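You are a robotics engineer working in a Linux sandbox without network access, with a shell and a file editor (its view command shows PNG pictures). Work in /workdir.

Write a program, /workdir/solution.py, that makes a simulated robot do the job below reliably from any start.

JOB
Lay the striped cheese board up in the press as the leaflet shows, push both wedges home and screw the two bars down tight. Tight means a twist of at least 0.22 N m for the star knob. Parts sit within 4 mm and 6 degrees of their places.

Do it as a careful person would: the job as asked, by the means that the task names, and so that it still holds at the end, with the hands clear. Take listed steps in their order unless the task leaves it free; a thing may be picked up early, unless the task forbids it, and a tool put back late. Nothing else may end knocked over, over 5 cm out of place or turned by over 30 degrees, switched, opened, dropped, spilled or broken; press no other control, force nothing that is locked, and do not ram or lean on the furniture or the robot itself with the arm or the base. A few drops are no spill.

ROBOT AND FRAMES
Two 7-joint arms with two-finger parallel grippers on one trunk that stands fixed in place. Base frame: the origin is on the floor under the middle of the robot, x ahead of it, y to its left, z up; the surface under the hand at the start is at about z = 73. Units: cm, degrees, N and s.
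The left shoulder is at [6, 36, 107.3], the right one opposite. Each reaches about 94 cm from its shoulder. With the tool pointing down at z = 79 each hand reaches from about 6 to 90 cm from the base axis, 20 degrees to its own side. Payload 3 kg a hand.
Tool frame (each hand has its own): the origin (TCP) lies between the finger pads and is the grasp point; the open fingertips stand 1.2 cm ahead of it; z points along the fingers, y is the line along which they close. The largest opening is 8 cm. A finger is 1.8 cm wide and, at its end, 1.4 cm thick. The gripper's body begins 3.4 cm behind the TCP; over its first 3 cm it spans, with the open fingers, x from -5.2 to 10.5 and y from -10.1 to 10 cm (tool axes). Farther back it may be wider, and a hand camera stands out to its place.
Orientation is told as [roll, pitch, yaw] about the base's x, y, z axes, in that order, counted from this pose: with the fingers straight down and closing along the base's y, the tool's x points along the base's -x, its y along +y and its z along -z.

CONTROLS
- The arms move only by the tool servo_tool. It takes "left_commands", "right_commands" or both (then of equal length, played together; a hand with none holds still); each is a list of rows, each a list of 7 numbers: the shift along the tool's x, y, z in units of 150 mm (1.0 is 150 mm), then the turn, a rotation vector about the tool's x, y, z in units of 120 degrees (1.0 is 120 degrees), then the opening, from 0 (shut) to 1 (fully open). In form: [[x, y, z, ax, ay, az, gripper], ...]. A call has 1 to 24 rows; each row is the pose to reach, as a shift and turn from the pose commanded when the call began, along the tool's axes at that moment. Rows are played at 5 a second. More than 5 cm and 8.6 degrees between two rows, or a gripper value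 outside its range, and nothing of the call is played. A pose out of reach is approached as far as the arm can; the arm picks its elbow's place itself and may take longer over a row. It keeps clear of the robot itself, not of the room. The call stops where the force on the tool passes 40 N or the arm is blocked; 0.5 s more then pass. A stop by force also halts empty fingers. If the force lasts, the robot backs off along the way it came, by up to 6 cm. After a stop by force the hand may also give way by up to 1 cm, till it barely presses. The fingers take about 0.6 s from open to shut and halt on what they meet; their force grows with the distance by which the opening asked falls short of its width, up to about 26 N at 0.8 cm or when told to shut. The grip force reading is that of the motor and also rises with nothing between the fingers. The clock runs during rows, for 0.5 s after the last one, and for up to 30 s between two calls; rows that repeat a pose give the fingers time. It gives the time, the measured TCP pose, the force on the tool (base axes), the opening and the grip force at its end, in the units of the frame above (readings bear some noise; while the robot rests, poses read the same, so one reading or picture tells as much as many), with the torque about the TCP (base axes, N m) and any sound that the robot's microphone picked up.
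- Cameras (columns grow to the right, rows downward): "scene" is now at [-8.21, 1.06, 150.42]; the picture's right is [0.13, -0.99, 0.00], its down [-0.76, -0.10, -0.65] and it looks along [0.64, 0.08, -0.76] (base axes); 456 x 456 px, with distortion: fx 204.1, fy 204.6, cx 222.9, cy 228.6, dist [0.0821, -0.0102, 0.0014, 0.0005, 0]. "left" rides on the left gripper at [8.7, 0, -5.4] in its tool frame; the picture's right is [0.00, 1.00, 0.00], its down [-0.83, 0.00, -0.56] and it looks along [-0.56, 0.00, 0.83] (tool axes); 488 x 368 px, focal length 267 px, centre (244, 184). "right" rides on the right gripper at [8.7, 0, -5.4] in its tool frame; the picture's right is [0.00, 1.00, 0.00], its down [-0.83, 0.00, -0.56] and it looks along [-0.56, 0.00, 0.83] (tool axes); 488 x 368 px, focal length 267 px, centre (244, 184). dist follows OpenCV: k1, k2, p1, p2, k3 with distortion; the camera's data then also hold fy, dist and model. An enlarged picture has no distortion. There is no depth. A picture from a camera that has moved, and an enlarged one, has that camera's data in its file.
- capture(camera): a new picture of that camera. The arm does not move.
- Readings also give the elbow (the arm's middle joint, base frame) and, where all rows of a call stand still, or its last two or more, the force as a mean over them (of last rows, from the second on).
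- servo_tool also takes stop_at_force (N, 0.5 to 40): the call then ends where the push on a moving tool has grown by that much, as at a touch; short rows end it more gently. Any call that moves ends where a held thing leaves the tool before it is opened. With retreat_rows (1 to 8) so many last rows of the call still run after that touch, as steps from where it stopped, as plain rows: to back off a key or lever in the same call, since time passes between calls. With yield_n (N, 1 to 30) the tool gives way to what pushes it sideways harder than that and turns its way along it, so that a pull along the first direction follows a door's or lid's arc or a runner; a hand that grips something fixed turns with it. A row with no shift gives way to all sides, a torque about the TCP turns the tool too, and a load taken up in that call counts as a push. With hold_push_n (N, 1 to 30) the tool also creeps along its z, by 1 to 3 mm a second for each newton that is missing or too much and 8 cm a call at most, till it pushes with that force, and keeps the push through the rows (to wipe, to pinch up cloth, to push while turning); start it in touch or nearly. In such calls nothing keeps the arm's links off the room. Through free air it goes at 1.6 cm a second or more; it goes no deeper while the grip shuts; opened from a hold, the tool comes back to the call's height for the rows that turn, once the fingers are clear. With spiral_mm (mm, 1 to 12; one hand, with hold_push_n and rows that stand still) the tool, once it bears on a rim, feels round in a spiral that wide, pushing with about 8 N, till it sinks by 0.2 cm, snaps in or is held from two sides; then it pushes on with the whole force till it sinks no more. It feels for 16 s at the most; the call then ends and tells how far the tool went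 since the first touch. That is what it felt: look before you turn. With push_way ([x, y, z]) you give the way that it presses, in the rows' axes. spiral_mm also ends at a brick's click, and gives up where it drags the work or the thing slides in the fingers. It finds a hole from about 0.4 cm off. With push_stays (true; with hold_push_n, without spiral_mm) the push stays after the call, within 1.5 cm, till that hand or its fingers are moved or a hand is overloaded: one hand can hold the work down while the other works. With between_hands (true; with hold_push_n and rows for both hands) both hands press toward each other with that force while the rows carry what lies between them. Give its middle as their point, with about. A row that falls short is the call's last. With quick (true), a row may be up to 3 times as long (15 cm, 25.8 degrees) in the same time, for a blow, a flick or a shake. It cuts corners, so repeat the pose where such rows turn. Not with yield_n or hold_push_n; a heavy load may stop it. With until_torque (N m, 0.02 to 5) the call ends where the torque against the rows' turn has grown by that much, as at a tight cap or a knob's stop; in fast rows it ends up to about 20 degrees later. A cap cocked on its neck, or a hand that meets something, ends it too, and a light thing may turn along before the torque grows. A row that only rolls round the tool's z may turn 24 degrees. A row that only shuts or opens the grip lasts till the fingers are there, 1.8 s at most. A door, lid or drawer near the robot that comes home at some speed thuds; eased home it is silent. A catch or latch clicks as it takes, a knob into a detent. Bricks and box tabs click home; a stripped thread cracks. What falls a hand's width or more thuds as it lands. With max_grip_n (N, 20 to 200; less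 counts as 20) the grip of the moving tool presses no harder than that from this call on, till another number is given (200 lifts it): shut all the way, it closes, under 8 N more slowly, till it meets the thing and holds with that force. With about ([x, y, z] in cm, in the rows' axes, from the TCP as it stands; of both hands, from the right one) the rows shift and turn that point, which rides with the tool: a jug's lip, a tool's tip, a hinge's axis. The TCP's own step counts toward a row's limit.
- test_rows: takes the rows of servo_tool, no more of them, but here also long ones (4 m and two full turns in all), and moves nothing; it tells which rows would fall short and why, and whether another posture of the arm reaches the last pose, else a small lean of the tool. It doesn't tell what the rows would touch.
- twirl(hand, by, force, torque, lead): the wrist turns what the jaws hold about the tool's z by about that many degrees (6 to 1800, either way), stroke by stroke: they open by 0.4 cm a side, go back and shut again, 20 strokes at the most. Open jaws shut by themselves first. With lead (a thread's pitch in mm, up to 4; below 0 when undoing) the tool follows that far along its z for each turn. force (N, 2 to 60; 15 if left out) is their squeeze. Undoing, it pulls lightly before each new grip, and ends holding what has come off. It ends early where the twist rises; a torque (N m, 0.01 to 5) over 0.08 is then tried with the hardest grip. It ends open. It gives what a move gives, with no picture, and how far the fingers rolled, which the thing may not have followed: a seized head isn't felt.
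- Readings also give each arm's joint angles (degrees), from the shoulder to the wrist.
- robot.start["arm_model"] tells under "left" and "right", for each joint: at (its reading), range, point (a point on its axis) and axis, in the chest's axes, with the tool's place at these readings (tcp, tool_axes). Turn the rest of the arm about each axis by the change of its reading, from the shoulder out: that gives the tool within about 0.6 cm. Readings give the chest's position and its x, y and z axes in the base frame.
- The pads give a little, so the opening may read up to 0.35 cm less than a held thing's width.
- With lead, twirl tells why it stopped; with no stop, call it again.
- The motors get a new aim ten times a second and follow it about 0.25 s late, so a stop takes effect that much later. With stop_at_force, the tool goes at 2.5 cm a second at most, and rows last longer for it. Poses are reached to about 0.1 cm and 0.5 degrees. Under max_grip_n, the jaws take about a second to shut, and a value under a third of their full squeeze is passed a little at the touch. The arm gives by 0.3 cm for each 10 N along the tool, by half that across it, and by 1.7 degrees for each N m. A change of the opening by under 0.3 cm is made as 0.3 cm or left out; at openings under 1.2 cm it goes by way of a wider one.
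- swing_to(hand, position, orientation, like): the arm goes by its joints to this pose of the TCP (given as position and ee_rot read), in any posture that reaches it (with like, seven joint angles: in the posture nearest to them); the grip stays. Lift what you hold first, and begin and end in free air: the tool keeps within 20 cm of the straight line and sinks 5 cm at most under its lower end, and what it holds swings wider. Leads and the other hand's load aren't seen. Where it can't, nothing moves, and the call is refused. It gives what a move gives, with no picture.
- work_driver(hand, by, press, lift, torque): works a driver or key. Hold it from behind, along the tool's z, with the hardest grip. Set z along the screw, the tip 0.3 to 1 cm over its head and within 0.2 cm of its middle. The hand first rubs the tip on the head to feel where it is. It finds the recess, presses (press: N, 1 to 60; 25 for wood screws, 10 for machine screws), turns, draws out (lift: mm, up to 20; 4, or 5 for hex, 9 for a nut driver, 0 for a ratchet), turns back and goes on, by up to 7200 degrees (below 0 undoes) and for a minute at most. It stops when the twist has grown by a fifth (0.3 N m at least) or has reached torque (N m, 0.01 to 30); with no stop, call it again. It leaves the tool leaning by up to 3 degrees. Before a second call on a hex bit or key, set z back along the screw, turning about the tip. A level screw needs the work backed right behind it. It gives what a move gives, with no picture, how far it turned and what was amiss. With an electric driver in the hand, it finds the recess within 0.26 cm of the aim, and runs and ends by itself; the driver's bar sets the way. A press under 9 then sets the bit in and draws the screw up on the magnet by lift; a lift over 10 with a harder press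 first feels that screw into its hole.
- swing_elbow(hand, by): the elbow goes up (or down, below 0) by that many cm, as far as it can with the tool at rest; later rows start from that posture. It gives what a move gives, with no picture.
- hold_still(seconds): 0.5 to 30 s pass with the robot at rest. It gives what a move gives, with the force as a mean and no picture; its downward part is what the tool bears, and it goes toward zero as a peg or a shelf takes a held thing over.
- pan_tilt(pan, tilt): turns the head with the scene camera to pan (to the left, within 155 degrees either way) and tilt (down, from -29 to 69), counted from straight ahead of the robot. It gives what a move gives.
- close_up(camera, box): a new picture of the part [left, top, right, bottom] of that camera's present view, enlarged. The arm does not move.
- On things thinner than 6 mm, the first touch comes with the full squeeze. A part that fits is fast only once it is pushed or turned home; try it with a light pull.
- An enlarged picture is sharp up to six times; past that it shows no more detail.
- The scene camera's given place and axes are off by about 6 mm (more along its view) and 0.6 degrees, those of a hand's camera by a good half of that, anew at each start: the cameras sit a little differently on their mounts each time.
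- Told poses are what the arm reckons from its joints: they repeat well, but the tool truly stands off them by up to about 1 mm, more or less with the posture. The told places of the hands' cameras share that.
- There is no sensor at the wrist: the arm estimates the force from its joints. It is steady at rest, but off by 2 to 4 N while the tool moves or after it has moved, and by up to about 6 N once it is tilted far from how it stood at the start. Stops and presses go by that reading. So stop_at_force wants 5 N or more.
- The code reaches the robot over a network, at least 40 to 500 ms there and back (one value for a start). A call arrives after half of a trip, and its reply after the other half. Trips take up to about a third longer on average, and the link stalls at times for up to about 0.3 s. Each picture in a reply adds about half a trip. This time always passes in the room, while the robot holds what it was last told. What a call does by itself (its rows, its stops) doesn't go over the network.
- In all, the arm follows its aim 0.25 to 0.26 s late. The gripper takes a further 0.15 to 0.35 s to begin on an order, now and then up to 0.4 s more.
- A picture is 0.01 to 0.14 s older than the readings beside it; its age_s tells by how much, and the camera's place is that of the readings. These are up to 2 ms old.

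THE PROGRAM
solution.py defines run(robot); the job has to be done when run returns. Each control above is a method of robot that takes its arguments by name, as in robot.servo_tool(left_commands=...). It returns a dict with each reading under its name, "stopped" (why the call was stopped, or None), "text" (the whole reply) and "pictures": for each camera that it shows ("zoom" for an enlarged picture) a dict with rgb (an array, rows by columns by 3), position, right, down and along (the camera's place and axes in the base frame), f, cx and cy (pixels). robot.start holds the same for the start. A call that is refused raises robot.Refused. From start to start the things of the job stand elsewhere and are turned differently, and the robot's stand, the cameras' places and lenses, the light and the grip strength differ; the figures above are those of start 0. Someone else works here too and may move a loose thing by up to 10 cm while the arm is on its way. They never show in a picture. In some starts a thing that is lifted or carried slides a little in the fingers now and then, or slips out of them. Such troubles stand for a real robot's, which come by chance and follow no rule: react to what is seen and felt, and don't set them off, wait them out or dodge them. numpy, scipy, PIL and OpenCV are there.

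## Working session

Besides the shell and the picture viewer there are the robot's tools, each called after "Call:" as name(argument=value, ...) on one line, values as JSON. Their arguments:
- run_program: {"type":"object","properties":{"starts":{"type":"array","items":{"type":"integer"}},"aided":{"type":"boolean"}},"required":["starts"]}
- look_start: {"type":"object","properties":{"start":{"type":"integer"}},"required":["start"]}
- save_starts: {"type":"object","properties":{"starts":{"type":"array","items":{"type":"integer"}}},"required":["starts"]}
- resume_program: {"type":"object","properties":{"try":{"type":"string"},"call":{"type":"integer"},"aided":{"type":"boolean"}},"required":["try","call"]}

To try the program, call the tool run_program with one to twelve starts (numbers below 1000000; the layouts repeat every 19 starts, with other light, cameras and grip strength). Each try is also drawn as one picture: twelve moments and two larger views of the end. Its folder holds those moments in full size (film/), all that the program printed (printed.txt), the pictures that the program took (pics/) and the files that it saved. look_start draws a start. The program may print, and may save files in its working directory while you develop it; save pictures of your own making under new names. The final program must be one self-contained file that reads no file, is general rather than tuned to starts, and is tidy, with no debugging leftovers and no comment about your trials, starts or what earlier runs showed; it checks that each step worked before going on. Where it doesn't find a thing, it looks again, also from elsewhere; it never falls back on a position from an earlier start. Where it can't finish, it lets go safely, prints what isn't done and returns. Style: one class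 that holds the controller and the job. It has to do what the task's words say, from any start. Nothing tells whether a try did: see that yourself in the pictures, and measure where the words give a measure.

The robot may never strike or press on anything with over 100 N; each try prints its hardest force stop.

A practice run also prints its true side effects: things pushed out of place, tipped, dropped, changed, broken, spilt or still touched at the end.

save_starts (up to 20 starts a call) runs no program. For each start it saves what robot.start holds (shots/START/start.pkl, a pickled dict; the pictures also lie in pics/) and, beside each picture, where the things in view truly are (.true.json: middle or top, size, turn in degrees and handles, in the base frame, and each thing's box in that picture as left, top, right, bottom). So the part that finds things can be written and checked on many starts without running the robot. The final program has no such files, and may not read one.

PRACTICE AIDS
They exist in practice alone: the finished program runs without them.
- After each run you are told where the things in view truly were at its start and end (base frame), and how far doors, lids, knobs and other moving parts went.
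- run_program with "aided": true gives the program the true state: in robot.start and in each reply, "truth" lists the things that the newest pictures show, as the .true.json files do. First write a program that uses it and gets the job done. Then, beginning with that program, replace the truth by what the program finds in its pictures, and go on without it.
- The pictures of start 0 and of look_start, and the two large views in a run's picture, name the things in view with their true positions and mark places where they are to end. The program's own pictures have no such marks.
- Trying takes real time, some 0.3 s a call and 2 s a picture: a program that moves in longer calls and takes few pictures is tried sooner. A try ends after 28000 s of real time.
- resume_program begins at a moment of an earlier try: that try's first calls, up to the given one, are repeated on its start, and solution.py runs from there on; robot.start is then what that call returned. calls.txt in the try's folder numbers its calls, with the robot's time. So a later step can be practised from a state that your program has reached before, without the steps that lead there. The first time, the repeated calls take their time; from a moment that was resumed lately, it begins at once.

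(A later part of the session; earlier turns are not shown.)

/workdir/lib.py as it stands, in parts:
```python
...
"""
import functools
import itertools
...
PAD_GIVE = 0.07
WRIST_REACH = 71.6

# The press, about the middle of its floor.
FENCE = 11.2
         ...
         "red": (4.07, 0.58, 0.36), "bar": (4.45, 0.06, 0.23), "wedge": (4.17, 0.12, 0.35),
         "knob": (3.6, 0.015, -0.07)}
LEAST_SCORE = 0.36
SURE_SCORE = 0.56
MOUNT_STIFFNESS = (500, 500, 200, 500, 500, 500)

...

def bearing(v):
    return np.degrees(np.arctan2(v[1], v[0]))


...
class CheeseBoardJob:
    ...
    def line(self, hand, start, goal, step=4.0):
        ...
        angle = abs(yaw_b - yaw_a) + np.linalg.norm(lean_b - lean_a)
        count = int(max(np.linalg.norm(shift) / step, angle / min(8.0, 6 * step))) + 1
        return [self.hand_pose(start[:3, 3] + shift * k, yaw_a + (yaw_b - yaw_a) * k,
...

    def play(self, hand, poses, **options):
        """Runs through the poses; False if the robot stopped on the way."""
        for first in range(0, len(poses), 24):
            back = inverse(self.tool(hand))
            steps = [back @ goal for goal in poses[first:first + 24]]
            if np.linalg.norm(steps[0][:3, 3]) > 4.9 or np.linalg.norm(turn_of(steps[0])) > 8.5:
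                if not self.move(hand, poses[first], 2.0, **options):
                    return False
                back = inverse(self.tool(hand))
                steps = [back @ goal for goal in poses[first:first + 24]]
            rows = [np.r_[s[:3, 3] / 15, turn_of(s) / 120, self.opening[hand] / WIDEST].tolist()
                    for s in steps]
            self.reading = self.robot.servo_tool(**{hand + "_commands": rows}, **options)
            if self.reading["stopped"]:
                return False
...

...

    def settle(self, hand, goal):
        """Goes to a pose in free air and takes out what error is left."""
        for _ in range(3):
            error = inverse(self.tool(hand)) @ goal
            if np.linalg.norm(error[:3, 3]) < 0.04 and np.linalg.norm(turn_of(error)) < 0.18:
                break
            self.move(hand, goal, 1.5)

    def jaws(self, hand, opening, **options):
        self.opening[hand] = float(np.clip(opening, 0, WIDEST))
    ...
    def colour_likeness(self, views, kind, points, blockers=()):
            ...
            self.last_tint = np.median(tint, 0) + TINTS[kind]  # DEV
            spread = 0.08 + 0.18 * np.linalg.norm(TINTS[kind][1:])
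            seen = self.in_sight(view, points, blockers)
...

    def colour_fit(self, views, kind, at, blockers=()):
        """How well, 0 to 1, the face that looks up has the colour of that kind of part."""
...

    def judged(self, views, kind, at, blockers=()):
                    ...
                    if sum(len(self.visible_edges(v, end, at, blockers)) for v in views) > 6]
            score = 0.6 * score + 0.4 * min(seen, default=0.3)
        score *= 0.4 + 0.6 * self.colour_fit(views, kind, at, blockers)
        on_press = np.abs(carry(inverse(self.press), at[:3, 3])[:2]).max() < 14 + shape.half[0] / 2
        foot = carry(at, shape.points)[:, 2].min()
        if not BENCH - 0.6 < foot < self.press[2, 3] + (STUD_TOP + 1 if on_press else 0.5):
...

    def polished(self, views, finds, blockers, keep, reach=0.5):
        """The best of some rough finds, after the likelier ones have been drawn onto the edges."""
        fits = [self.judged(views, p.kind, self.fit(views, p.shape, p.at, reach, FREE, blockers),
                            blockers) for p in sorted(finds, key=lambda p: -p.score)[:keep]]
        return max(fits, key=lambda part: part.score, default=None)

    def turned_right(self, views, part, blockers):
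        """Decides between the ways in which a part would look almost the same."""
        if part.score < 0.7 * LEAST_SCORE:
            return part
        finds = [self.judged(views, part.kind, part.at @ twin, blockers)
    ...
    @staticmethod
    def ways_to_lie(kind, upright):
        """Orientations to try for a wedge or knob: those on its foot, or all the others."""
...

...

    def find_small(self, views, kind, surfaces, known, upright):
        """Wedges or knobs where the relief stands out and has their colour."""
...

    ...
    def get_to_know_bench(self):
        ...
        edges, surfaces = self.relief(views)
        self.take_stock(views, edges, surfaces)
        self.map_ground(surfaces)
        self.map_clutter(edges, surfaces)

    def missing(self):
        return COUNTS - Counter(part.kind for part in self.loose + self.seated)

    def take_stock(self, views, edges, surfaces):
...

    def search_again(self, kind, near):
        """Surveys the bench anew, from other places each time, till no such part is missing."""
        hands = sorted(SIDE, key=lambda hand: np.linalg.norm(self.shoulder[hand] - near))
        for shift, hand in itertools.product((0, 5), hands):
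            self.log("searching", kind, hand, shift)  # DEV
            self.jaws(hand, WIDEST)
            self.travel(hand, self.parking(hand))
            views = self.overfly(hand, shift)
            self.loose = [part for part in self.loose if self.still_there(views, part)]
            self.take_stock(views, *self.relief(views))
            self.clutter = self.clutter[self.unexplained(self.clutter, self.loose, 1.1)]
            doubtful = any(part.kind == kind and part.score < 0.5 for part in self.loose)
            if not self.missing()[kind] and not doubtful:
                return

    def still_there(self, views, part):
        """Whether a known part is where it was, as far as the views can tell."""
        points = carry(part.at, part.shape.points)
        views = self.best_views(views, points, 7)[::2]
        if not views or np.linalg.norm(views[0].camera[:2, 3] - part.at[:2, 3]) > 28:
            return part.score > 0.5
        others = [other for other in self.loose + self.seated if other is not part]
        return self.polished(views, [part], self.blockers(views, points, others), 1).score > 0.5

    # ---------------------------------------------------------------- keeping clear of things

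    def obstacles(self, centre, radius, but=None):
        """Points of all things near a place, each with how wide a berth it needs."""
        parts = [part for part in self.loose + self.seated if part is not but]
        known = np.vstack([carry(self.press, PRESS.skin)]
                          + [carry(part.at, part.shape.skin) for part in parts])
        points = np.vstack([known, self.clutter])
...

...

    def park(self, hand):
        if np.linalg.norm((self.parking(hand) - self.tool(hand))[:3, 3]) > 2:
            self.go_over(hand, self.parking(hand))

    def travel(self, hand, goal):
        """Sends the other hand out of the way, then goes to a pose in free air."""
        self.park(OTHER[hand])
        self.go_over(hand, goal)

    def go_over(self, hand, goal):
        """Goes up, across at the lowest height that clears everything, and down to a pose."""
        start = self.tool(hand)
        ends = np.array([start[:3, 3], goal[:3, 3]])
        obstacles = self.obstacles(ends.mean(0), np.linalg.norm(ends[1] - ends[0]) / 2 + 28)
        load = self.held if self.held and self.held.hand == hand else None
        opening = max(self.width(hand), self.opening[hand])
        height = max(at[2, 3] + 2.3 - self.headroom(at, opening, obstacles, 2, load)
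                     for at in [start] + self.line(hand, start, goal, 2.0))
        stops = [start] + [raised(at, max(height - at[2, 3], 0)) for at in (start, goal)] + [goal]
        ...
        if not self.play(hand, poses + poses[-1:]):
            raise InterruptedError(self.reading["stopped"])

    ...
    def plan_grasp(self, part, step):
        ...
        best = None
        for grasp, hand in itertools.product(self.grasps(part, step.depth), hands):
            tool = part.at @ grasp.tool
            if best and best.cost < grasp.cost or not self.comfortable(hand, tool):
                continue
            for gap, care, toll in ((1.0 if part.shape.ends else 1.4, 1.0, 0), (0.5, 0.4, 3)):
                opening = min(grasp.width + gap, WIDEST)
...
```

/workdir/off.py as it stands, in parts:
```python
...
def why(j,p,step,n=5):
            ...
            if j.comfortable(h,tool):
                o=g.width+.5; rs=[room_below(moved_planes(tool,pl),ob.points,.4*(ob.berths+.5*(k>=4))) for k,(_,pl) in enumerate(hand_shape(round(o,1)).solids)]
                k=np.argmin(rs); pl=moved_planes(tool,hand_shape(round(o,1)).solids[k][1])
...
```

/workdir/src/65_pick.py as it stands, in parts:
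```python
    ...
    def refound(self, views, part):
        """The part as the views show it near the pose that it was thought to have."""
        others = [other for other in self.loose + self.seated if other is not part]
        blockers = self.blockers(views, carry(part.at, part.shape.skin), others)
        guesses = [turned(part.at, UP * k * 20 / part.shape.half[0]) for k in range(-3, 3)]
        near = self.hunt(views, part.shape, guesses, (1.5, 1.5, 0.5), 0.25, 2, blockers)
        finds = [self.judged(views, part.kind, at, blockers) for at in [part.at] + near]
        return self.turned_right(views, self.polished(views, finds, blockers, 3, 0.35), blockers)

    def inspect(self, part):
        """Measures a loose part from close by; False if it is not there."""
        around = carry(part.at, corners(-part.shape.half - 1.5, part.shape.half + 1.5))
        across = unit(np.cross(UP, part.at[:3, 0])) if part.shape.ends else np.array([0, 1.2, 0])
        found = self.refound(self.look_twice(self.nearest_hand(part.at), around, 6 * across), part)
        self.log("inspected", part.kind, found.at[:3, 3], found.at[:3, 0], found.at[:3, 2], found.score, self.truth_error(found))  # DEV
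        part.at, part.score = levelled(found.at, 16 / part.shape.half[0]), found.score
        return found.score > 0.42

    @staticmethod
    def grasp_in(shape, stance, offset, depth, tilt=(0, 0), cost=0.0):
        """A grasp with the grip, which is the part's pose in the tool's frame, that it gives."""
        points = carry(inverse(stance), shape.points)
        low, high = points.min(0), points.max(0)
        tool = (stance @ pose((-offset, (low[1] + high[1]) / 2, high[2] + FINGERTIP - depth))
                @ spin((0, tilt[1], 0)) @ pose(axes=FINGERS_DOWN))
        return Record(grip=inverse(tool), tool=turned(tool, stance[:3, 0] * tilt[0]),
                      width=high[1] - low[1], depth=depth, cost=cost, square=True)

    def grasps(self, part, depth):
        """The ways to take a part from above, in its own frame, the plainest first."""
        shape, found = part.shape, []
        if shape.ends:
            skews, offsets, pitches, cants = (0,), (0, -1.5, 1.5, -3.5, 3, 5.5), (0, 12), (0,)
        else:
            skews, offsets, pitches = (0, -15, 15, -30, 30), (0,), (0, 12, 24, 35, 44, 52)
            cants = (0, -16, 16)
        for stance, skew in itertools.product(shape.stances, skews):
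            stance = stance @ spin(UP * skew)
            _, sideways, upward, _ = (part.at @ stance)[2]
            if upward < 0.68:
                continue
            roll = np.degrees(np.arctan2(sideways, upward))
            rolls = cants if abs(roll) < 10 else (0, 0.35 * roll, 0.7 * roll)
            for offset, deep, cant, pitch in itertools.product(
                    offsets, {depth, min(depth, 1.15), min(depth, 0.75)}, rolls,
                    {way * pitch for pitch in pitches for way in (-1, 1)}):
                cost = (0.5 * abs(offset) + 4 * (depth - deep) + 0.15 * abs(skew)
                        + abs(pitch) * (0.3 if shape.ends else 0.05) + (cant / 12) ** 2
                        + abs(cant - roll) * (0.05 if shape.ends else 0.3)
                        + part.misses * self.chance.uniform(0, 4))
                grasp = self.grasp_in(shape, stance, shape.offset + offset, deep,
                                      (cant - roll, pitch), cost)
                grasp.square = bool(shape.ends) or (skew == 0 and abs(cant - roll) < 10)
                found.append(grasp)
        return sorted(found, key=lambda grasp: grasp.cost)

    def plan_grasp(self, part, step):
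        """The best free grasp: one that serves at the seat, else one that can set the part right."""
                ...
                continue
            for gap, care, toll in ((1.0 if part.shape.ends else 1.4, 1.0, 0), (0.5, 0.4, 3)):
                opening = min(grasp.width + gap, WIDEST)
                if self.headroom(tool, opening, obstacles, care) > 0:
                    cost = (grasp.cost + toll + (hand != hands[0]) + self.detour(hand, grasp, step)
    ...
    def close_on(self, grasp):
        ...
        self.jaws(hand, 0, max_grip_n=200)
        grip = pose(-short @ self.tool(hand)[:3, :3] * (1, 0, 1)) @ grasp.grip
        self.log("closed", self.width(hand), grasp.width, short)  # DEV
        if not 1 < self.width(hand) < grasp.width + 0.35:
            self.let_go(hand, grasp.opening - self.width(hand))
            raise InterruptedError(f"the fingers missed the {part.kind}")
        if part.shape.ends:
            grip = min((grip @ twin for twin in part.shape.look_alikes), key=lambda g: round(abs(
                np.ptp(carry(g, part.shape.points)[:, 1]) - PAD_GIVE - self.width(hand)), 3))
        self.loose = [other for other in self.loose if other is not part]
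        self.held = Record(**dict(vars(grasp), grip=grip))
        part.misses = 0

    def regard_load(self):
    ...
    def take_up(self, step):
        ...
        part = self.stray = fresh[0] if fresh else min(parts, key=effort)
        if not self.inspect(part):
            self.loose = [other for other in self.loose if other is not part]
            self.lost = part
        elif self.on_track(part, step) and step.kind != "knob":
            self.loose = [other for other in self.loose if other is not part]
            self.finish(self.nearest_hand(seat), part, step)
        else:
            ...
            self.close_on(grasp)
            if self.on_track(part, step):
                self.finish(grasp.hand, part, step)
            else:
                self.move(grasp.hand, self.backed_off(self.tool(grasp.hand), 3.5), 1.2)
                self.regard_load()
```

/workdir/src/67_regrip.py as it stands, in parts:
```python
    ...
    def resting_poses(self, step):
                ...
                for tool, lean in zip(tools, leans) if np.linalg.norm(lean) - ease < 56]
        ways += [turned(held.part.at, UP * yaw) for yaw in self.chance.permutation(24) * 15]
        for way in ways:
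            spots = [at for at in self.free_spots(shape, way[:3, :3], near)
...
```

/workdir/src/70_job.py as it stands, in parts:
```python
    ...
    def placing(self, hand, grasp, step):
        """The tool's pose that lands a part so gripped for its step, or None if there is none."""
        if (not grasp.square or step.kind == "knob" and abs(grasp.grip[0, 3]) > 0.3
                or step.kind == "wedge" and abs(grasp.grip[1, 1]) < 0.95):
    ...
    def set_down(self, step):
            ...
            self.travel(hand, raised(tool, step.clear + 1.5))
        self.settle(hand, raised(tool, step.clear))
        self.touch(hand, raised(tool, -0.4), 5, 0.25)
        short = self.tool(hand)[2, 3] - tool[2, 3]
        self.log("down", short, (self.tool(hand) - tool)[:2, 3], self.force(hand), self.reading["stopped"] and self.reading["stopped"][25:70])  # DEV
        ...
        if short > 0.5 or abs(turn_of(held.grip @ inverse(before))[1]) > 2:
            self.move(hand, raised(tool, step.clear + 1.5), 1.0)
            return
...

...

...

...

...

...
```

View /workdir/m.png

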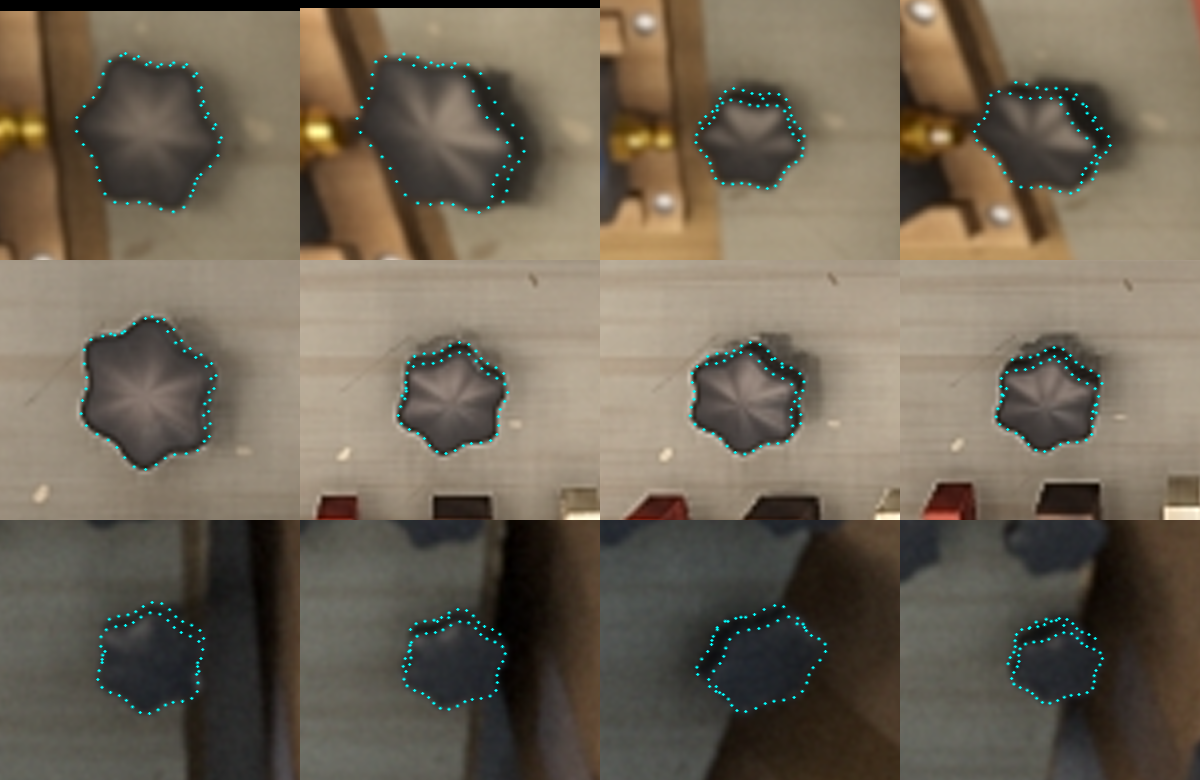

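```bash
cd /workdir && python3 - <<'E'
from ed import *
# ---- motion
redef('play','''
    def play(self, hand, poses, **options):
        """Runs through the poses; False if the robot stopped or fell short on the way."""
        while poses:
            poses = self.line(hand, self.tool(hand), poses[0], 4.8) + poses[1:]
            now, poses = poses[:24], poses[24:]
            steps = [inverse(self.tool(hand)) @ goal for goal in now]
            rows = [np.r_[s[:3, 3] / 15, turn_of(s) / 120, self.opening[hand] / WIDEST].tolist()
                    for s in steps]
            self.reading = self.robot.servo_tool(**{hand + "_commands": rows}, **options)
            if self.reading["stopped"] or not close(self.tool(hand), now[-1], 1.0, 3):
                return False
        return True
''')
sub("angle / min(8.0, 6 * step)","angle / min(8.4, 6 + step / 2, 6 * step)")
redef('settle','''
    def settle(self, hand, goal):
        """Goes to a pose in free air and takes out what error is left."""
        for _ in range(3):
            if not close(self.tool(hand), goal, 0.04, 0.18):
                self.move(hand, goal, 1.5)
        if not close(self.tool(hand), goal, 0.3, 1.5):
            raise InterruptedError(f"the {hand} arm falls short")
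''')
sub('''def bearing(v):''','''def close(a, b, distance, angle):
    """Whether two poses differ by less than a distance and an angle."""
    error = inverse(a) @ b
    return np.linalg.norm(error[:3, 3]) < distance and np.linalg.norm(turn_of(error)) < angle


def bearing(v):''')
sub('raise InterruptedError(self.reading["stopped"])','raise InterruptedError(self.reading["stopped"] or f"the {hand} arm falls short")')
redef('park','''
    def park(self, hand):
        if not close(self.parking(hand), self.tool(hand), 2, 10):
            self.go_over(hand, self.parking(hand))

    def straighten(self, hand):
        """Brings the elbow back on top, since it creeps sideways over many moves."""
        if abs(self.reading[hand + "_joint angles"][2]) < 35:
            return
        self.log("straighten", hand, self.reading[hand + "_joint angles"])  # DEV
        with contextlib.suppress(InterruptedError):
            self.park(hand)
        if self.tool(hand)[2, 3] > OVERHEAD - 8:
            self.reading = self.robot.swing_to(
                hand=hand, position=self.parking(hand)[:3, 3].tolist(), orientation=[0, 0, 0],
                like=PARKED_JOINTS)
            self.log("straightened", self.reading[hand + "_joint angles"], self.reading["stopped"])  # DEV
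''')
sub("import functools","import contextlib\nimport functools")
sub("WRIST_REACH = 71.6\n","WRIST_REACH = 71.6\nPARKED_JOINTS = [-22, -35, 0, 149, 0, 66, -22]\n")
# ---- seeing
sub('"knob": (3.6, 0.015, -0.07)}','"knob": (3.7, 0.03, -0.02)}')
sub("spread = 0.08 + 0.18 * np.linalg.norm(TINTS[kind][1:])",'spread = 0.15 if kind == "knob" else 0.08 + 0.18 * np.linalg.norm(TINTS[kind][1:])')
redef('colour_fit','''
    @staticmethod
    def upper_face(shape, at, rows, columns, share=0.6):
        """A grid of points on the middle of the face that looks up."""
        axis = np.abs(at[2, :3]).argmax()
        grid = list(itertools.product(np.linspace(-share, share, rows),
                                      np.linspace(-0.5, 0.5, columns)))
        return carry(at, np.insert(grid, axis, np.sign(at[2, axis]), 1) * shape.half)

    def colour_fit(self, views, kind, at, blockers=()):
        """How well, 0 to 1, the face that looks up has the colour of that kind of part."""
        spots = self.upper_face(SHAPES[kind], at, 9, 3, 0.8 if kind in BEAMS else 0.5)
        likeness = self.colour_likeness(views, kind, spots + 0.05 * UP, blockers)
        return np.nansum(likeness) / (np.isfinite(likeness).sum() + 0.1)

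    def plainness(self, views, shape, at):
        """Near 1 if the face that looks up is plain, near 0 if it is as busy as a drawing."""
        spots = self.upper_face(shape, at, 7, 6)
        faces = [sample(view.lab, project(view, spots)).reshape(7, 6, 3) for view in views]
        steps = [np.linalg.norm(np.diff(faces, axis=axis), axis=3).mean() for axis in (1, 2)]
        return 1 / (1 + (np.mean(steps) / 9) ** 6)
''')
sub('''            score = 0.6 * score + 0.4 * min(seen, default=0.3)
''','''            score = 0.6 * score + 0.4 * min(seen, default=0.3)
        else:
            score *= self.plainness(views, shape, at)
''')
redef('polished','''
    def polished(self, views, finds, blockers, keep, reach=0.5):
        """The best of some rough finds, drawn onto the edges; a new tilt has to be worth it."""
        fits = []
        for part in sorted(finds, key=lambda part: -part.score)[:keep]:
            for stiffness in (FREE,) if part.shape.ends else (FREE, LEVEL):
                at = self.fit(views, part.shape, part.at, reach, stiffness, blockers)
                fits.append((self.judged(views, part.kind, at, blockers), stiffness is LEVEL))
        return max(fits, key=lambda fit: fit[0].score + 0.04 * fit[1], default=(None,))[0]
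''')
redef('ways_to_lie','''
    @staticmethod
    def ways_to_lie(kind):
        """Orientations to try for a wedge or knob: on its foot, on another side, and leaning."""
        if kind == "wedge":
            leaning = [(roll, pitch) for roll in (0, 30, 60) for pitch in range(0, 180, 30)
                       if roll or pitch % 90]
            return [[turn(UP * yaw) @ turn((roll, 0, 0)) @ turn((0, pitch, 0))
                     for roll, pitch in tilts for yaw in range(0, 360, 15)]
                    for tilts in ([(0, 0)], [(90, 0), (-90, 0), (0, -90), (0, 98), (180, 0)], leaning)]
        return [[turn(UP * yaw) @ turn((roll, 0, 0)) @ turn(UP * lobe) for lobe in range(0, 60, 15)
                 for roll in rolls for yaw in (range(0, 360, 20) if roll % 180 else (0,))]
                for rolls in ((0,), (56, 90, 180), (28, 150))]
''')
redef('find_small','''
    def small_near(self, views, kind, middle, known, tiers=3):
        """The wedge or knob that fits best about a place, its likelier ways to lie tried first."""
        shape, best = SHAPES[kind], None
        blockers = self.blockers(views, middle + shape.points, known)
        for ways in self.ways_to_lie(kind)[:tiers]:
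            finds = [self.judged(views, kind, at, blockers) for at in self.hunt(
                views, shape, [pose(middle, axes) for axes in ways], (2, 2, 0.8), 0.4, 5, blockers)]
            part = self.turned_right(views, self.polished(views, finds, blockers, 3), blockers)
            if not best or part.score > best.score + 0.04:
                best = part
            if best.score > CLEAR_SCORE:
                break
        return best

    def find_small(self, views, kind, surfaces, known, tiers):
        """Wedges or knobs where the relief stands out, has their colour and is within reach."""
        reach = np.min([np.linalg.norm((surfaces - shoulder)[:, :2], axis=1)
                        for shoulder in self.shoulder.values()], 0)
        points = surfaces[(surfaces[:, 2] > BENCH + 1.7) & (surfaces[:, 2] < self.press[2, 3] + 9)
                          & (reach < 92) & self.unexplained(surfaces, known, 1.0)]
        found = []
        for middle in self.patches(views, kind, points) if len(points) else ():
            middle = middle - UP * 0.6 * SHAPES[kind].half[2]
            near = self.best_views(views, middle + SHAPES[kind].points, 7)[::2]
            found.append(self.small_near(near, kind, middle, known, tiers))
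        return self.without_doubles([part for part in found if part.score > LEAST_SCORE], known)
''')
redef('buried','')
sub("SURE_SCORE = 0.56\n","SURE_SCORE = 0.58\nCLEAR_SCORE = 0.7\n")
# ---- stock
sub('''        self.take_stock(views, edges, surfaces)
        self.map_ground(surfaces)
        self.map_clutter(edges, surfaces)
''','''        doubts = self.take_stock(views, surfaces)
        self.map_ground(surfaces)
        self.map_clutter(edges, surfaces)
        self.settle_doubts(doubts)
''')
redef('take_stock','''
    def take_stock(self, views, surfaces):
        """Adds sure finds of missing parts to the loose ones; gives the finds that are less sure."""
        def accept(finds, least):
            for part in finds:
                if part.score > least and self.missing()[part.kind]:
                    self.loose.append(part)
                    self.log("found", part.kind, part.at[:3, 3], round(bearing(part.at[:3, 0])), round(angle_between(part.at[:3, 2], UP)), part.score)  # DEV
            return [part for part in finds if part.score <= least]

        kinds, doubts = [kind for kind in BEAMS if self.missing()[kind]], []
        if kinds:
            doubts += accept(self.find_beams(views, kinds, self.known()), SURE_SCORE)
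        for (tiers, least), kind in itertools.product(((1, CLEAR_SCORE), (3, SURE_SCORE)),
                                                      ("knob", "wedge")):
            if self.missing()[kind]:
                doubts += accept(self.find_small(views, kind, surfaces, self.known(), tiers), least)
        return doubts

    def settle_doubts(self, doubts):
        """Looks closely at the likeliest of some finds, as long as such parts are missing."""
        doubts = [part for part in doubts if self.missing()[part.kind]]
        for part in self.without_doubles(doubts, self.known())[:6]:
            if (self.missing()[part.kind] and self.inspect(part) > 0.45
                    and self.without_doubles([part], self.known())):
                self.loose.append(part)
        self.clutter = self.clutter[self.unexplained(self.clutter, self.loose, 1.1)]
''')
sub('''    def missing(self):
        return COUNTS - Counter(part.kind for part in self.loose + self.seated)
''','''    def known(self, but=None):
        return [part for part in self.loose + self.seated if part is not but]

    def missing(self):
        return COUNTS - Counter(part.kind for part in self.known())

    def forget(self, part):
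        self.loose = [other for other in self.loose if other is not part]
''')
redef('search_again','''
    def search_again(self, kind, near):
        """Surveys the bench anew, from other places each time, till no such part is missing."""
        hands = sorted(SIDE, key=lambda hand: np.linalg.norm(self.shoulder[hand] - near))
        for hand in hands * 2:
            self.log("searching", kind, hand)  # DEV
            self.jaws(hand, WIDEST)
            self.travel(hand, self.parking(hand))
            self.straighten(hand)
            views = self.overfly(hand, self.chance.uniform(-3, 4))
            self.loose = [part for part in self.loose if self.still_there(views, part)]
            self.settle_doubts(self.take_stock(views, self.relief(views)[1]))
            if not self.missing()[kind]:
                return
''')
redef('still_there','''
    def still_there(self, views, part):
        """Whether a known part is where it was, as far as the views can tell."""
        points = carry(part.at, part.shape.points)
        views = self.best_views(views, points, 7)[::2]
        if not views or np.linalg.norm(views[0].camera[:2, 3] - part.at[:2, 3]) > 28:
            return True
        found = self.polished(views, [part], self.blockers(views, points, self.known(part)), 1)
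        return found.score > 0.45
''')
sub('''        parts = [part for part in self.loose + self.seated if part is not but]
        known = np.vstack([carry(self.press, PRESS.skin)]
                          + [carry(part.at, part.shape.skin) for part in parts])''','''        known = np.vstack([carry(self.press, PRESS.skin)]
                          + [carry(part.at, part.shape.skin) for part in self.known(but)])''')
# ---- pick
redef('refound','''
    def refound(self, views, part, slide=1.5):
        """The part as the views show it near the pose that it was thought to have."""
        blockers = self.blockers(views, carry(part.at, part.shape.skin), self.known(part))
        guesses = [turned(part.at, UP * k * 20 / part.shape.half[0]) for k in range(-3, 3)]
        near = self.hunt(views, part.shape, guesses, (slide, 1.5, 0.5), 0.25, 2, blockers,
                         spin(UP * bearing(part.at[:3, 0])))
        finds = [self.judged(views, part.kind, at, blockers) for at in [part.at] + near]
        return self.turned_right(views, self.polished(views, finds, blockers, 3, 0.35), blockers)
''')
redef('inspect','''
    def inspect(self, part):
        """Measures a loose part from close by; gives its score."""
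        around = carry(part.at, corners(-part.shape.half - 1.5, part.shape.half + 1.5))
        across = unit(np.cross(UP, part.at[:3, 0])) if part.shape.ends else np.array([0, 1.2, 0])
        views = self.look_twice(self.nearest_hand(part.at), around, 6 * across)
        found = self.refound(views, part)
        if found.score < CLEAR_SCORE:
            rival = (self.refound(views, part, 11) if part.shape.ends else
                     self.small_near(views, part.kind, found.at[:3, 3], self.known(part)))
            found = rival if rival.score > found.score + 0.02 else found
        self.log("inspected", part.kind, found.at[:3, 3], found.at[:3, 0], found.at[:3, 2], found.score, self.truth_error(found))  # DEV
        part.at, part.score = levelled(found.at, 16 / part.shape.half[0]), found.score
        return found.score
''')
redef('grasp_in','''
    @staticmethod
    def grasp_in(shape, stance, offset, depth, pitch=0, askew=(0, 0, 0), cost=0.0):
        """A tool's pose on a part, and the grip, or the part's pose in the tool's frame, it gives.

        The tool may come askew, since the closing jaws turn the part square with themselves.
        """
        points = carry(inverse(stance), shape.points)
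        low, high = points.min(0), points.max(0)
        tool = (stance @ pose((-offset, (low[1] + high[1]) / 2, high[2] + FINGERTIP - depth))
                @ spin((0, pitch, 0)) @ pose(axes=FINGERS_DOWN))
        return Record(grip=inverse(tool), tool=turned(tool, stance[:3, :3] @ askew),
                      width=high[1] - low[1], depth=depth, cost=cost, trusted=True)
''')
redef('grasps','''
    def grasps(self, part, depth):
        """The ways to take a part from above, in its own frame, the plainest first."""
        shape, found = part.shape, []
        if shape.ends:
            skews, offsets, pitches, cants = (0,), (0, -1.5, 1.5, -3.5, 3, 5.5), (0, 12), (0,)
        else:
            skews, offsets, pitches = (0, -15, 15, -30, 30), (0,), (0, 12, 24, 35, 44, 52)
            cants = (0, -16, 16, -27, 27)
        for stance in shape.stances:
            _, sideways, upward, _ = (part.at @ stance)[2]
            if upward < 0.68:
                continue
            roll = np.degrees(np.arctan2(sideways, upward))
            rolls = cants if abs(roll) < 10 else (0, 0.35 * roll, 0.7 * roll)
            for skew, offset, deep, cant, pitch in itertools.product(
                    skews, offsets, {depth, min(depth, 1.15), min(depth, 0.75)}, rolls,
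                    {way * pitch for pitch in pitches for way in (-1, 1)}):
                cost = (0.5 * abs(offset) + 4 * (depth - deep) + 0.15 * abs(skew)
                        + abs(pitch) * (0.3 if shape.ends else 0.05) + (cant / 12) ** 2
                        + abs(cant - roll) * (0.05 if shape.ends else 0.3)
                        + part.misses * self.chance.uniform(0, 4))
                found.append(self.grasp_in(shape, stance, shape.offset + offset, deep, pitch,
                                           (cant - roll, 0, skew), cost))
        return sorted(found, key=lambda grasp: grasp.cost)
''')
sub('''            for gap, care, toll in ((1.0 if part.shape.ends else 1.4, 1.0, 0), (0.5, 0.4, 3)):
                opening = min(grasp.width + gap, WIDEST)
''','''            span = grasp.width if part.shape.ends else self.span(part.shape, inverse(grasp.tool))
            for gap, care, toll in ((1.0 if part.shape.ends else 1.4, 1.0, 0), (0.5, 0.4, 3)):
                opening = min(span + gap, WIDEST)
''')
sub('''    def plan_grasp(self''','''    @staticmethod
    def span(shape, grip):
        """How wide the jaws have to be for a part that lies so between them."""
        return 2 * np.abs(carry(grip, shape.points)[:, 1]).max()

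    def plan_grasp(self''')
sub('''        others = [other for other in self.loose + self.seated if other is not part]
        blockers = self.blockers(views, carry(part.at, part.shape.skin), others)
        at = self.fit''','''        blockers = self.blockers(views, carry(part.at, part.shape.skin), self.known(part))
        at = self.fit''')
sub('''        grip = pose(-short @ self.tool(hand)[:3, :3] * (1, 0, 1)) @ grasp.grip
''','')
sub('''        if not 1 < self.width(hand) < grasp.width + 0.35:''','''        if not 1 < self.width(hand) < grasp.opening - 0.2:''')
sub('''        if part.shape.ends:
            grip = min((grip @ twin for twin in part.shape.look_alikes), key=lambda g: round(abs(
                np.ptp(carry(g, part.shape.points)[:, 1]) - PAD_GIVE - self.width(hand)), 3))
        self.loose = [other for other in self.loose if other is not part]
        self.held = Record(**dict(vars(grasp), grip=grip))
        part.misses = 0
''','''        other = grasp.grip @ spin((90, 0, 0)) if part.shape.ends else inverse(grasp.tool)
        misfits = [abs(self.span(part.shape, grip) - PAD_GIVE - self.width(hand))
                   for grip in (grasp.grip, other)]
        if misfits[1] < misfits[0] - (0.02 if part.shape.ends else 0.15):
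            grasp.grip, grasp.trusted = other, bool(part.shape.ends)
        grasp.grip = pose(-short @ self.tool(hand)[:3, :3] * (1, 0, 1)) @ grasp.grip
        self.held, grasp.width, part.misses = grasp, self.width(hand), 0
        self.forget(part)
''')
sub('''        if not self.inspect(part):
            self.loose = [other for other in self.loose if other is not part]
            self.lost = part
        elif self.on_track(part, step) and step.kind != "knob":
            self.loose = [other for other in self.loose if other is not part]
''','''        if self.inspect(part) < 0.3:
            self.forget(part)
            self.lost = part
        elif self.on_track(part, step):
            self.forget(part)
''')
sub('''            if self.on_track(part, step):
                self.finish(grasp.hand, part, step)
            else:
                self.move(grasp.hand, self.backed_off(self.tool(grasp.hand), 3.5), 1.2)
                self.regard_load()''','''            self.move(grasp.hand, self.backed_off(self.tool(grasp.hand), 3.5), 1.2)
            self.regard_load()''')
# ---- regrip
sub('''        ways += [turned(held.part.at, UP * yaw) for yaw in self.chance.permutation(24) * 15]
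''','''        ways += [turned(tool, UP * yaw) @ held.grip
                 for tool in (held.part.at @ held.tool, pose(axes=FINGERS_DOWN))
                 for yaw in self.chance.permutation(12) * 30]
''')
# ---- job
sub('''        if (not grasp.square or step.kind == "knob"''','''        if (not grasp.trusted or step.kind == "knob"''')
sub('''        self.settle(hand, raised(tool, step.clear))
        self.touch(hand, raised(tool, -0.4), 5, 0.25)
''','''        self.settle(hand, raised(tool, step.clear + 1))
        self.touch(hand, raised(tool, -0.4), 5, 0.25)
''')
sub('''            self.move(hand, raised(tool, step.clear + 1.5), 1.0)
            return
''','''            self.move(hand, raised(tool, step.clear + 1.5), 1.0)
            held.trusted = step.tries % 4 > 0
            return
''')
redef('screw_down','''
    def screw_down(self, hand, step):
        """Turns a knob on its stud till it is tight; gives by how much, None if it stays loose."""
        if not self.held:
            hand, tool = self.pose_at_press(hand, step.seat[:3, 3] + 0.8 * UP)
            self.opening[hand] = 5.4
            self.travel(hand, raised(tool, 3.5))
            self.settle(hand, raised(tool, 3))
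            self.touch(hand, tool, 7, 0.45)
        self.held, rolled = None, 0
        for _ in range(3):
            self.reading = self.robot.twirl(hand=hand, by=1080, force=15, torque=TWIST, lead=LEAD)
            rolled += self.reading["fingers rolled"]
            self.log("twirl", self.reading["fingers rolled"], carry(inverse(self.press @ step.seat), self.tool(hand)[:3, 3]), self.reading[hand + "_joint angles"][2], self.reading["stopped"])  # DEV
            if self.reading["stopped"]:
                break
        tight = "torque" in (self.reading["stopped"] or "")
        self.jaws(hand, 5.4)
        self.move(hand, raised(self.tool(hand), 4), 1.0)
        return rolled if tight else None

    def go_round_knobs(self, steps):
        """Tries the knobs in turn till none gives any more, since each loads its neighbour."""
        for _ in range(3):
            gives = []
            for step in steps:
                hand = self.nearest_hand(self.press @ step.seat)
                self.straighten(hand)
                self.look_at_press(hand)
                gives.append(self.screw_down(hand, step))
            if None not in gives and max(gives) < 60:
                return
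        raise RuntimeError("a knob does not stay tight")
''')
sub('''        if firm and self.on_track(found, step) and np.linalg.norm((found.at - part.at)[:3, 3]) < 0.3:''','''        if firm and self.on_track(found, step) and close(found.at, part.at, 0.35, 360):''')
sub('''firm = self.screw_down(hand, step)''','''firm = self.screw_down(hand, step) is not None''')
sub("for k in (1, 0, 3, 2)]","for k in range(4)]")
sub('''        if found.score < LEAST_SCORE:
            return
        self.lost = None''','''        if found.score < 0.3:
            return
        self.lost = None''')
sub('''            self.held = None
        if self.held:
            if self.placing''','''            self.held = None
        self.log("joints", *[np.round(self.reading[h + "_joint angles"][:3]) for h in SIDE])  # DEV
        if self.held:
            if self.placing''')
redef('carry_out','''
    def carry_out(self, step):
        self.log("STEP", step.kind, step.seat[:3, 3])  # DEV
        troubled = False
        for _ in range(30):
            try:
                for hand in SIDE if troubled or not self.held else ():
                    self.straighten(hand)
                troubled = False
                self.advance(step)
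            except (InterruptedError, self.robot.Refused) as trouble:
                print(f"Trying again: {trouble}")
                self.log("TROUBLE", trouble)  # DEV
                troubled = True
            if self.held and self.width(self.held.hand) < 0.8:
                self.lost, self.lost.at = self.held.part, self.tool(self.held.hand)
                self.held = None
            if step.done:
                self.checkpoint()  # DEV
                return
            if self.reading["t"] > TIME_CAP: break  # DEV
        raise RuntimeError(f"a {step.kind} will not go to its place")
''')
sub('''        if self.held and self.width(self.held.hand) < 0.8:
            self.lost, self.lost.at = self.held.part, self.tool(self.held.hand)
            self.held = None
        self.log("joints"''','''        self.log("joints"''')
redef('clear_hands','''
    def clear_hands(self):
        """Lowers what is held till it rests, lets go and parks both hands."""
        if self.held:
            hand = self.held.hand
            self.touch(hand, raised(self.tool(hand), BENCH - self.tool(hand)[2, 3]), 6, 0.5)
            self.let_go(hand)
        for hand in SIDE if self.clutter is not None else ():
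            with contextlib.suppress(InterruptedError):
                self.park(hand)
''')
sub('''                self.carry_out(step)
        except''','''                self.carry_out(step)
            if len(self.seated) == 19:  # DEV
                self.go_round_knobs(steps[-4:])
        except''')
sub("STATE, STOP_AFTER = None, 99","STATE, STOP_AFTER, TIME_CAP = None, 99, 3300")
sub('''odd = {k: v for k, v in reply.items() if "sound" in k or "heard" in k or "short" in k}''','''odd = {k: str(v)[:110] for k, v in reply.items() if k not in self.start and not any(w in k for w in ("truth", "rolled", "strokes", "mean", "allow"))}''')
E
grep -n "others\b" src/65_pick.py src/70_job.py src/67_regrip.py; cat t11.py; ./build.sh; python3 t13.py runs/014_start34 runs/018_start5
```

```text
src/70_job.py:97:        """Slides a strip against the others with the flanks of both fingers."""
from off import *
for run in sys.argv[1:]:
    j,V,T=load(run); t=time.time(); E,S=j.relief(V); t1=time.time()
    pickle.dump((E,S,[v.heights.astype(np.float32) for v in V]),open(run+'/relief.pkl','wb'))
    j.take_stock(V,E,S); t2=time.time(); j.map_ground(S); j.map_clutter(E,S)
    print(run,'%.0f %.0f %.0f'%(t1-t,t2-t1,time.time()-t2),len(E),len(S),len(j.clutter),j.far_edge,j.missing())
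    compare(j,V,[p for p in j.loose if p.kind!='knob'],T,BEAMS+('wedge',))
    print([ (p.at[:3,3].round(1),round(p.score,2)) for p in j.loose if p.kind=='knob'])
    pickle.dump(dict(press=j.press,loose=[(p.kind,p.at,p.score) for p in j.loose],ground=j.ground,far_edge=j.far_edge,clutter=j.clutter),open(run+'/stock.pkl','wb'))
    cv2.imwrite(run+'/clutter.png',np.hstack([topview(np.vstack([j.clutter]+[carry(p.at,p.shape.skin) for p in j.loose])),topview(j.ground)]))
runs/014_start34
   orange [ 68.84 -16.34  75.37] right cost 4.0 yaw 1 [ 0. -0.] [-6.    0.    0.62] 2.7 0.2s
   brown [68.43 18.73 75.33] left cost 3.1 yaw -1 [0. 0.] [-4.5   0.    1.57] 2.7 0.1s
   wedge [ 89.73 -30.62  76.49] right cost 7.7 yaw 83 [ 10. -17.] [0.34 0.   1.58] 6.9 1.2s
   wedge [ 84.47 -41.83  76.6 ] right cost 8.1 yaw 10 [  2. -12.] [0.34 0.   1.58] 5.2 0.7s
   bar [44.19  0.58 74.36] left cost 18.7 yaw -85 [0. 0.] [-6.2   0.    1.37] 3.4 0.2s
      aside [64.   30.   75.54] [ 0.1 -1.   0. ] [-0.  0.]
   bar [64.   30.   75.54] left cost 16.1 yaw 5 [-0.  0.] [-6.2   0.    0.82] 3.4 0.7s
      aside [62.   34.   75.53] [-0.1  1.   0. ] [ 0. -0.]
   bar [62.   34.   75.53] left cost 16.1 yaw 5 [ 0. -0.] [-6.2   0.    0.82] 3.4 1.2s
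      aside [60.   32.   75.55] [0.41 0.91 0.  ] [-0. -0.]
   knob [88.98 39.92 75.25] left cost 8.8 yaw -71 [  5. -15.] [-0.   -0.    1.05] 5.4 9.1s
   knob [ 69.07 -42.09  75.46] right cost 11.5 yaw -99 [-24.   4.] [0.28 0.   0.64] 5.0 8.1s
      aside [ 60.   -28.    75.46] [-0.  0.  1.] [ 21. -12.]
   knob [ 60.   -28.    75.46] right cost 0.1 yaw 0 [-0. -0.] [0.  0.  0.7] 5.0 8.6s
   knob [93.93 32.85 75.28] left cost 22.2 yaw -191 [ -9. -43.] [-1.01  0.    1.04] 4.3 4.9s
      aside [ 40.   -12.    74.11] [-0. -0.  1.] [  0. -44.]
   knob [ 40.   -12.    74.11] right cost 0.0 yaw 60 [ 0. -0.] [0.  0.  0.7] 5.0 5.5s
  NO GRASP knob [89.6  25.84 75.37]
runs/018_start5
   orange [ 68.72 -11.46  75.37] right cost 3.9 yaw 1 [-0.  0.] [-6.    0.    0.62] 2.7 0.2s
   cream [43.05 36.59 74.08] left cost 1.8 yaw 79 [-0.  0.] [-7.5   0.    0.62] 2.4 0.0s
   brown [68.42 23.85 75.28] left cost 3.1 yaw -1 [0. 0.] [-4.5   0.    1.57] 2.7 0.1s
   wedge [ 85.39 -37.07  76.56] right cost 10.8 yaw -48 [-9. -8.] [0.34 0.   1.58] 4.5 1.4s
      aside [ 62.   -24.    76.62] [0. 0. 1.] [ -0. -12.]
   wedge [ 62.   -24.    76.62] right cost 0.1 yaw 90 [-0.  0.] [0.   0.   1.62] 5.0 1.7s
   wedge [ 93.76 -26.04  76.54] right cost 20.0 yaw 38 [ 27. -35.] [1.65 0.   1.7 ] 5.7 0.5s
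      aside [ 62.   -38.    76.27] [0. 0. 1.] [-44.   0.]
   wedge [ 62.   -38.    76.27] right cost 0.2 yaw 90 [-0.  0.] [0.   0.   1.62] 5.0 0.8s
   knob [91.89 40.75 75.2 ] left cost 12.2 yaw -177 [  2. -35.] [-0.4   0.    0.57] 5.0 5.3s
      aside [76.   36.   75.31] [0. 0. 1.] [ -0. -35.]
   knob [76.   36.   75.31] left cost 0.0 yaw -0 [0. 0.] [0.  0.  0.7] 5.0 5.7s
   knob [ 69.73 -37.3   75.44] right cost 11.5 yaw -84 [-24.  -3.] [ 0.28 -0.    0.64] 5.0 4.8s
      aside [38.   -4.   74.09] [0. 0. 1.] [-21.  12.]
   knob [38.   -4.   74.09] right cost 0.0 yaw 60 [-0.  0.] [0.  0.  0.7] 5.0 5.3s
   knob [91.46 47.65 75.2 ] left cost 17.7 yaw -127 [ 35. -27.] [-1.01 -0.    1.04] 5.0 1.9s
      aside [62.   36.   75.36] [0. 0. 1.] [ 38. -22.]
   knob [62.   36.   75.36] left cost 0.0 yaw -0 [0. 0.] [0.  0.  0.7] 5.0 2.3s
  NO GRASP knob [94.33 32.96 75.27]
```

```bash
cd /workdir && python3 - <<'E'
from ed import *
sub('''        tool = (stance @ pose((-offset, (low[1] + high[1]) / 2, high[2] + FINGERTIP - depth))
                @ spin((0, pitch, 0)) @ pose(axes=FINGERS_DOWN))''','''        tool = (stance @ pose((-offset, (low[1] + high[1]) / 2, high[2] - depth / 2))
                @ spin((0, pitch, 0)) @ pose(UP * (FINGERTIP - depth / 2), FINGERS_DOWN))''')
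sub('''                found.append(self.grasp_in(shape, stance, shape.offset + offset, deep, pitch,
                                           (cant - roll, 0, skew), cost))
        return sorted(found, key=lambda grasp: grasp.cost)''','''                found.append((stance, shape.offset + offset, deep, pitch, (cant - roll, 0, skew), cost))
        return (self.grasp_in(shape, *way) for way in sorted(found, key=lambda way: way[-1]))''')
sub('''        for grasp, hand in itertools.product(self.grasps(part, step.depth), hands):
            tool = part.at @ grasp.tool
            if best and best.cost < grasp.cost or not self.comfortable(hand, tool):
                continue
''','''        for grasp, hand in ((g, hand) for g in self.grasps(part, step.depth) for hand in hands):
            tool = part.at @ grasp.tool
            if best and best.cost < grasp.cost:
                break
            if not self.comfortable(hand, tool):
                continue
''')
E
sed -i 's/o=g.width+.5;/o=j.span(p.shape,inverse(g.tool))+.5;/' off.py
cat > t25.py <<'E'
from off import *
for run,c in (('runs/014_start34',(89.6,25.8,75.4)),('runs/018_start5',(94.3,33,75.3))):
    j=load3(run); p=min(j.loose,key=lambda p:np.linalg.norm(p.at[:3,3]-c)); j.loose=[p]; print(j.far_edge,j.press[:3,3]); why(j,p,j.plan()[-1])
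    C=j.clutter
    for x in range(82,100,2):
        Q=C[(abs(C[:,0]-x)<1)&(C[:,1]>10)&(C[:,1]<38)]; print(x,Q[np.argsort(-Q[:,1])[:3]].round(1).tolist())
E
python3 t25.py
```

```text
102.11811684231841 [66.32  1.26 76.94]
1106 comfortable
  0.2 left -65 [-32. -15.   0.] 0 [58.35 12.45 76.94] [inf inf inf inf inf inf inf inf inf]
  -0.2 left -65 [-32. -15.   0.] 0 [58.35 12.45 76.94] [inf inf inf inf inf inf inf inf inf]
  -0.2 left -50 [-27. -22.   0.] 4 [84.18 22.28 79.71] [inf inf inf inf 0.1 inf inf inf inf]
  -0.3 left -50 [-27. -22.   0.] 4 [84.18 22.28 79.71] [inf inf inf inf 0.5 inf inf inf inf]
  -0.6 left -101 [-27. -23.   0.] 5 [85.25 22.78 79.31] [inf inf inf inf inf 2.2 inf inf inf]
82 [[81.4, 22.4, 75.5], [82.7, 22.3, 77.0], [82.1, 22.1, 76.3]]
84 [[83.7, 22.8, 77.1], [83.6, 22.4, 79.3], [84.8, 22.3, 81.0]]
86 [[85.3, 22.8, 79.3], [86.1, 22.4, 83.2], [86.8, 22.3, 83.9]]
88 [[87.6, 22.3, 85.7], [88.5, 22.2, 86.6], [88.5, 22.0, 87.0]]
90 [[89.9, 22.2, 89.1], [90.6, 22.2, 90.1], [89.2, 22.1, 87.9]]
92 [[91.2, 22.3, 91.2], [91.8, 22.2, 91.5], [91.1, 20.4, 90.2]]
94 [[94.0, 18.5, 90.8], [93.3, 18.4, 85.0], [94.8, 18.4, 85.0]]
96 [[96.7, 18.9, 85.0], [95.5, 18.9, 85.0], [97.0, 18.9, 85.0]]
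98 [[97.0, 18.5, 90.8], [97.8, 18.4, 85.0], [98.5, 18.3, 90.6]]
102.2313684839454 [66.24  6.2  76.96]
322 comfortable
  -1.6 left -66 [-25. -43.   0.] 0 [64.26 17.4  76.96] [inf inf inf inf inf inf inf inf inf]
  -2.0 left -66 [-25. -43.   0.] 0 [64.26 17.4  76.96] [inf inf inf inf inf inf inf inf inf]
  -3.0 left -66 [-25. -43.   0.] 4 [84.79 27.86 78.15] [inf inf inf inf -3. inf inf inf inf]
  -3.9 left -69 [-33. -46.   0.] 0 [64.26 17.4  76.96] [inf inf inf inf inf inf inf inf inf]
  -4.2 left -69 [-33. -46.   0.] 0 [64.26 17.4  76.96] [inf inf inf inf inf inf inf inf inf]
82 [[82.8, 27.8, 77.4], [82.1, 27.1, 76.3], [81.4, 27.0, 75.5]]
84 [[84.8, 27.9, 78.1], [83.6, 27.5, 78.3], [84.3, 27.4, 80.1]]
86 [[85.7, 27.4, 81.9], [86.8, 27.3, 84.4], [86.2, 27.1, 82.6]]
88 [[87.8, 27.5, 85.5], [88.4, 27.4, 86.6], [89.0, 27.1, 87.8]]
90 [[89.7, 27.2, 88.6], [90.7, 27.2, 89.5], [90.2, 27.2, 89.5]]
92 [[92.3, 23.7, 87.4], [91.7, 23.6, 88.0], [92.4, 22.9, 87.5]]
94 [[93.8, 23.7, 87.4], [93.2, 23.6, 88.0], [94.7, 23.6, 88.0]]
96 [[95.3, 23.7, 87.4], [96.8, 23.7, 87.4], [96.2, 23.6, 88.0]]
98 [[97.1, 23.8, 83.2], [97.6, 22.9, 83.1], [97.2, 22.3, 86.5]]
```

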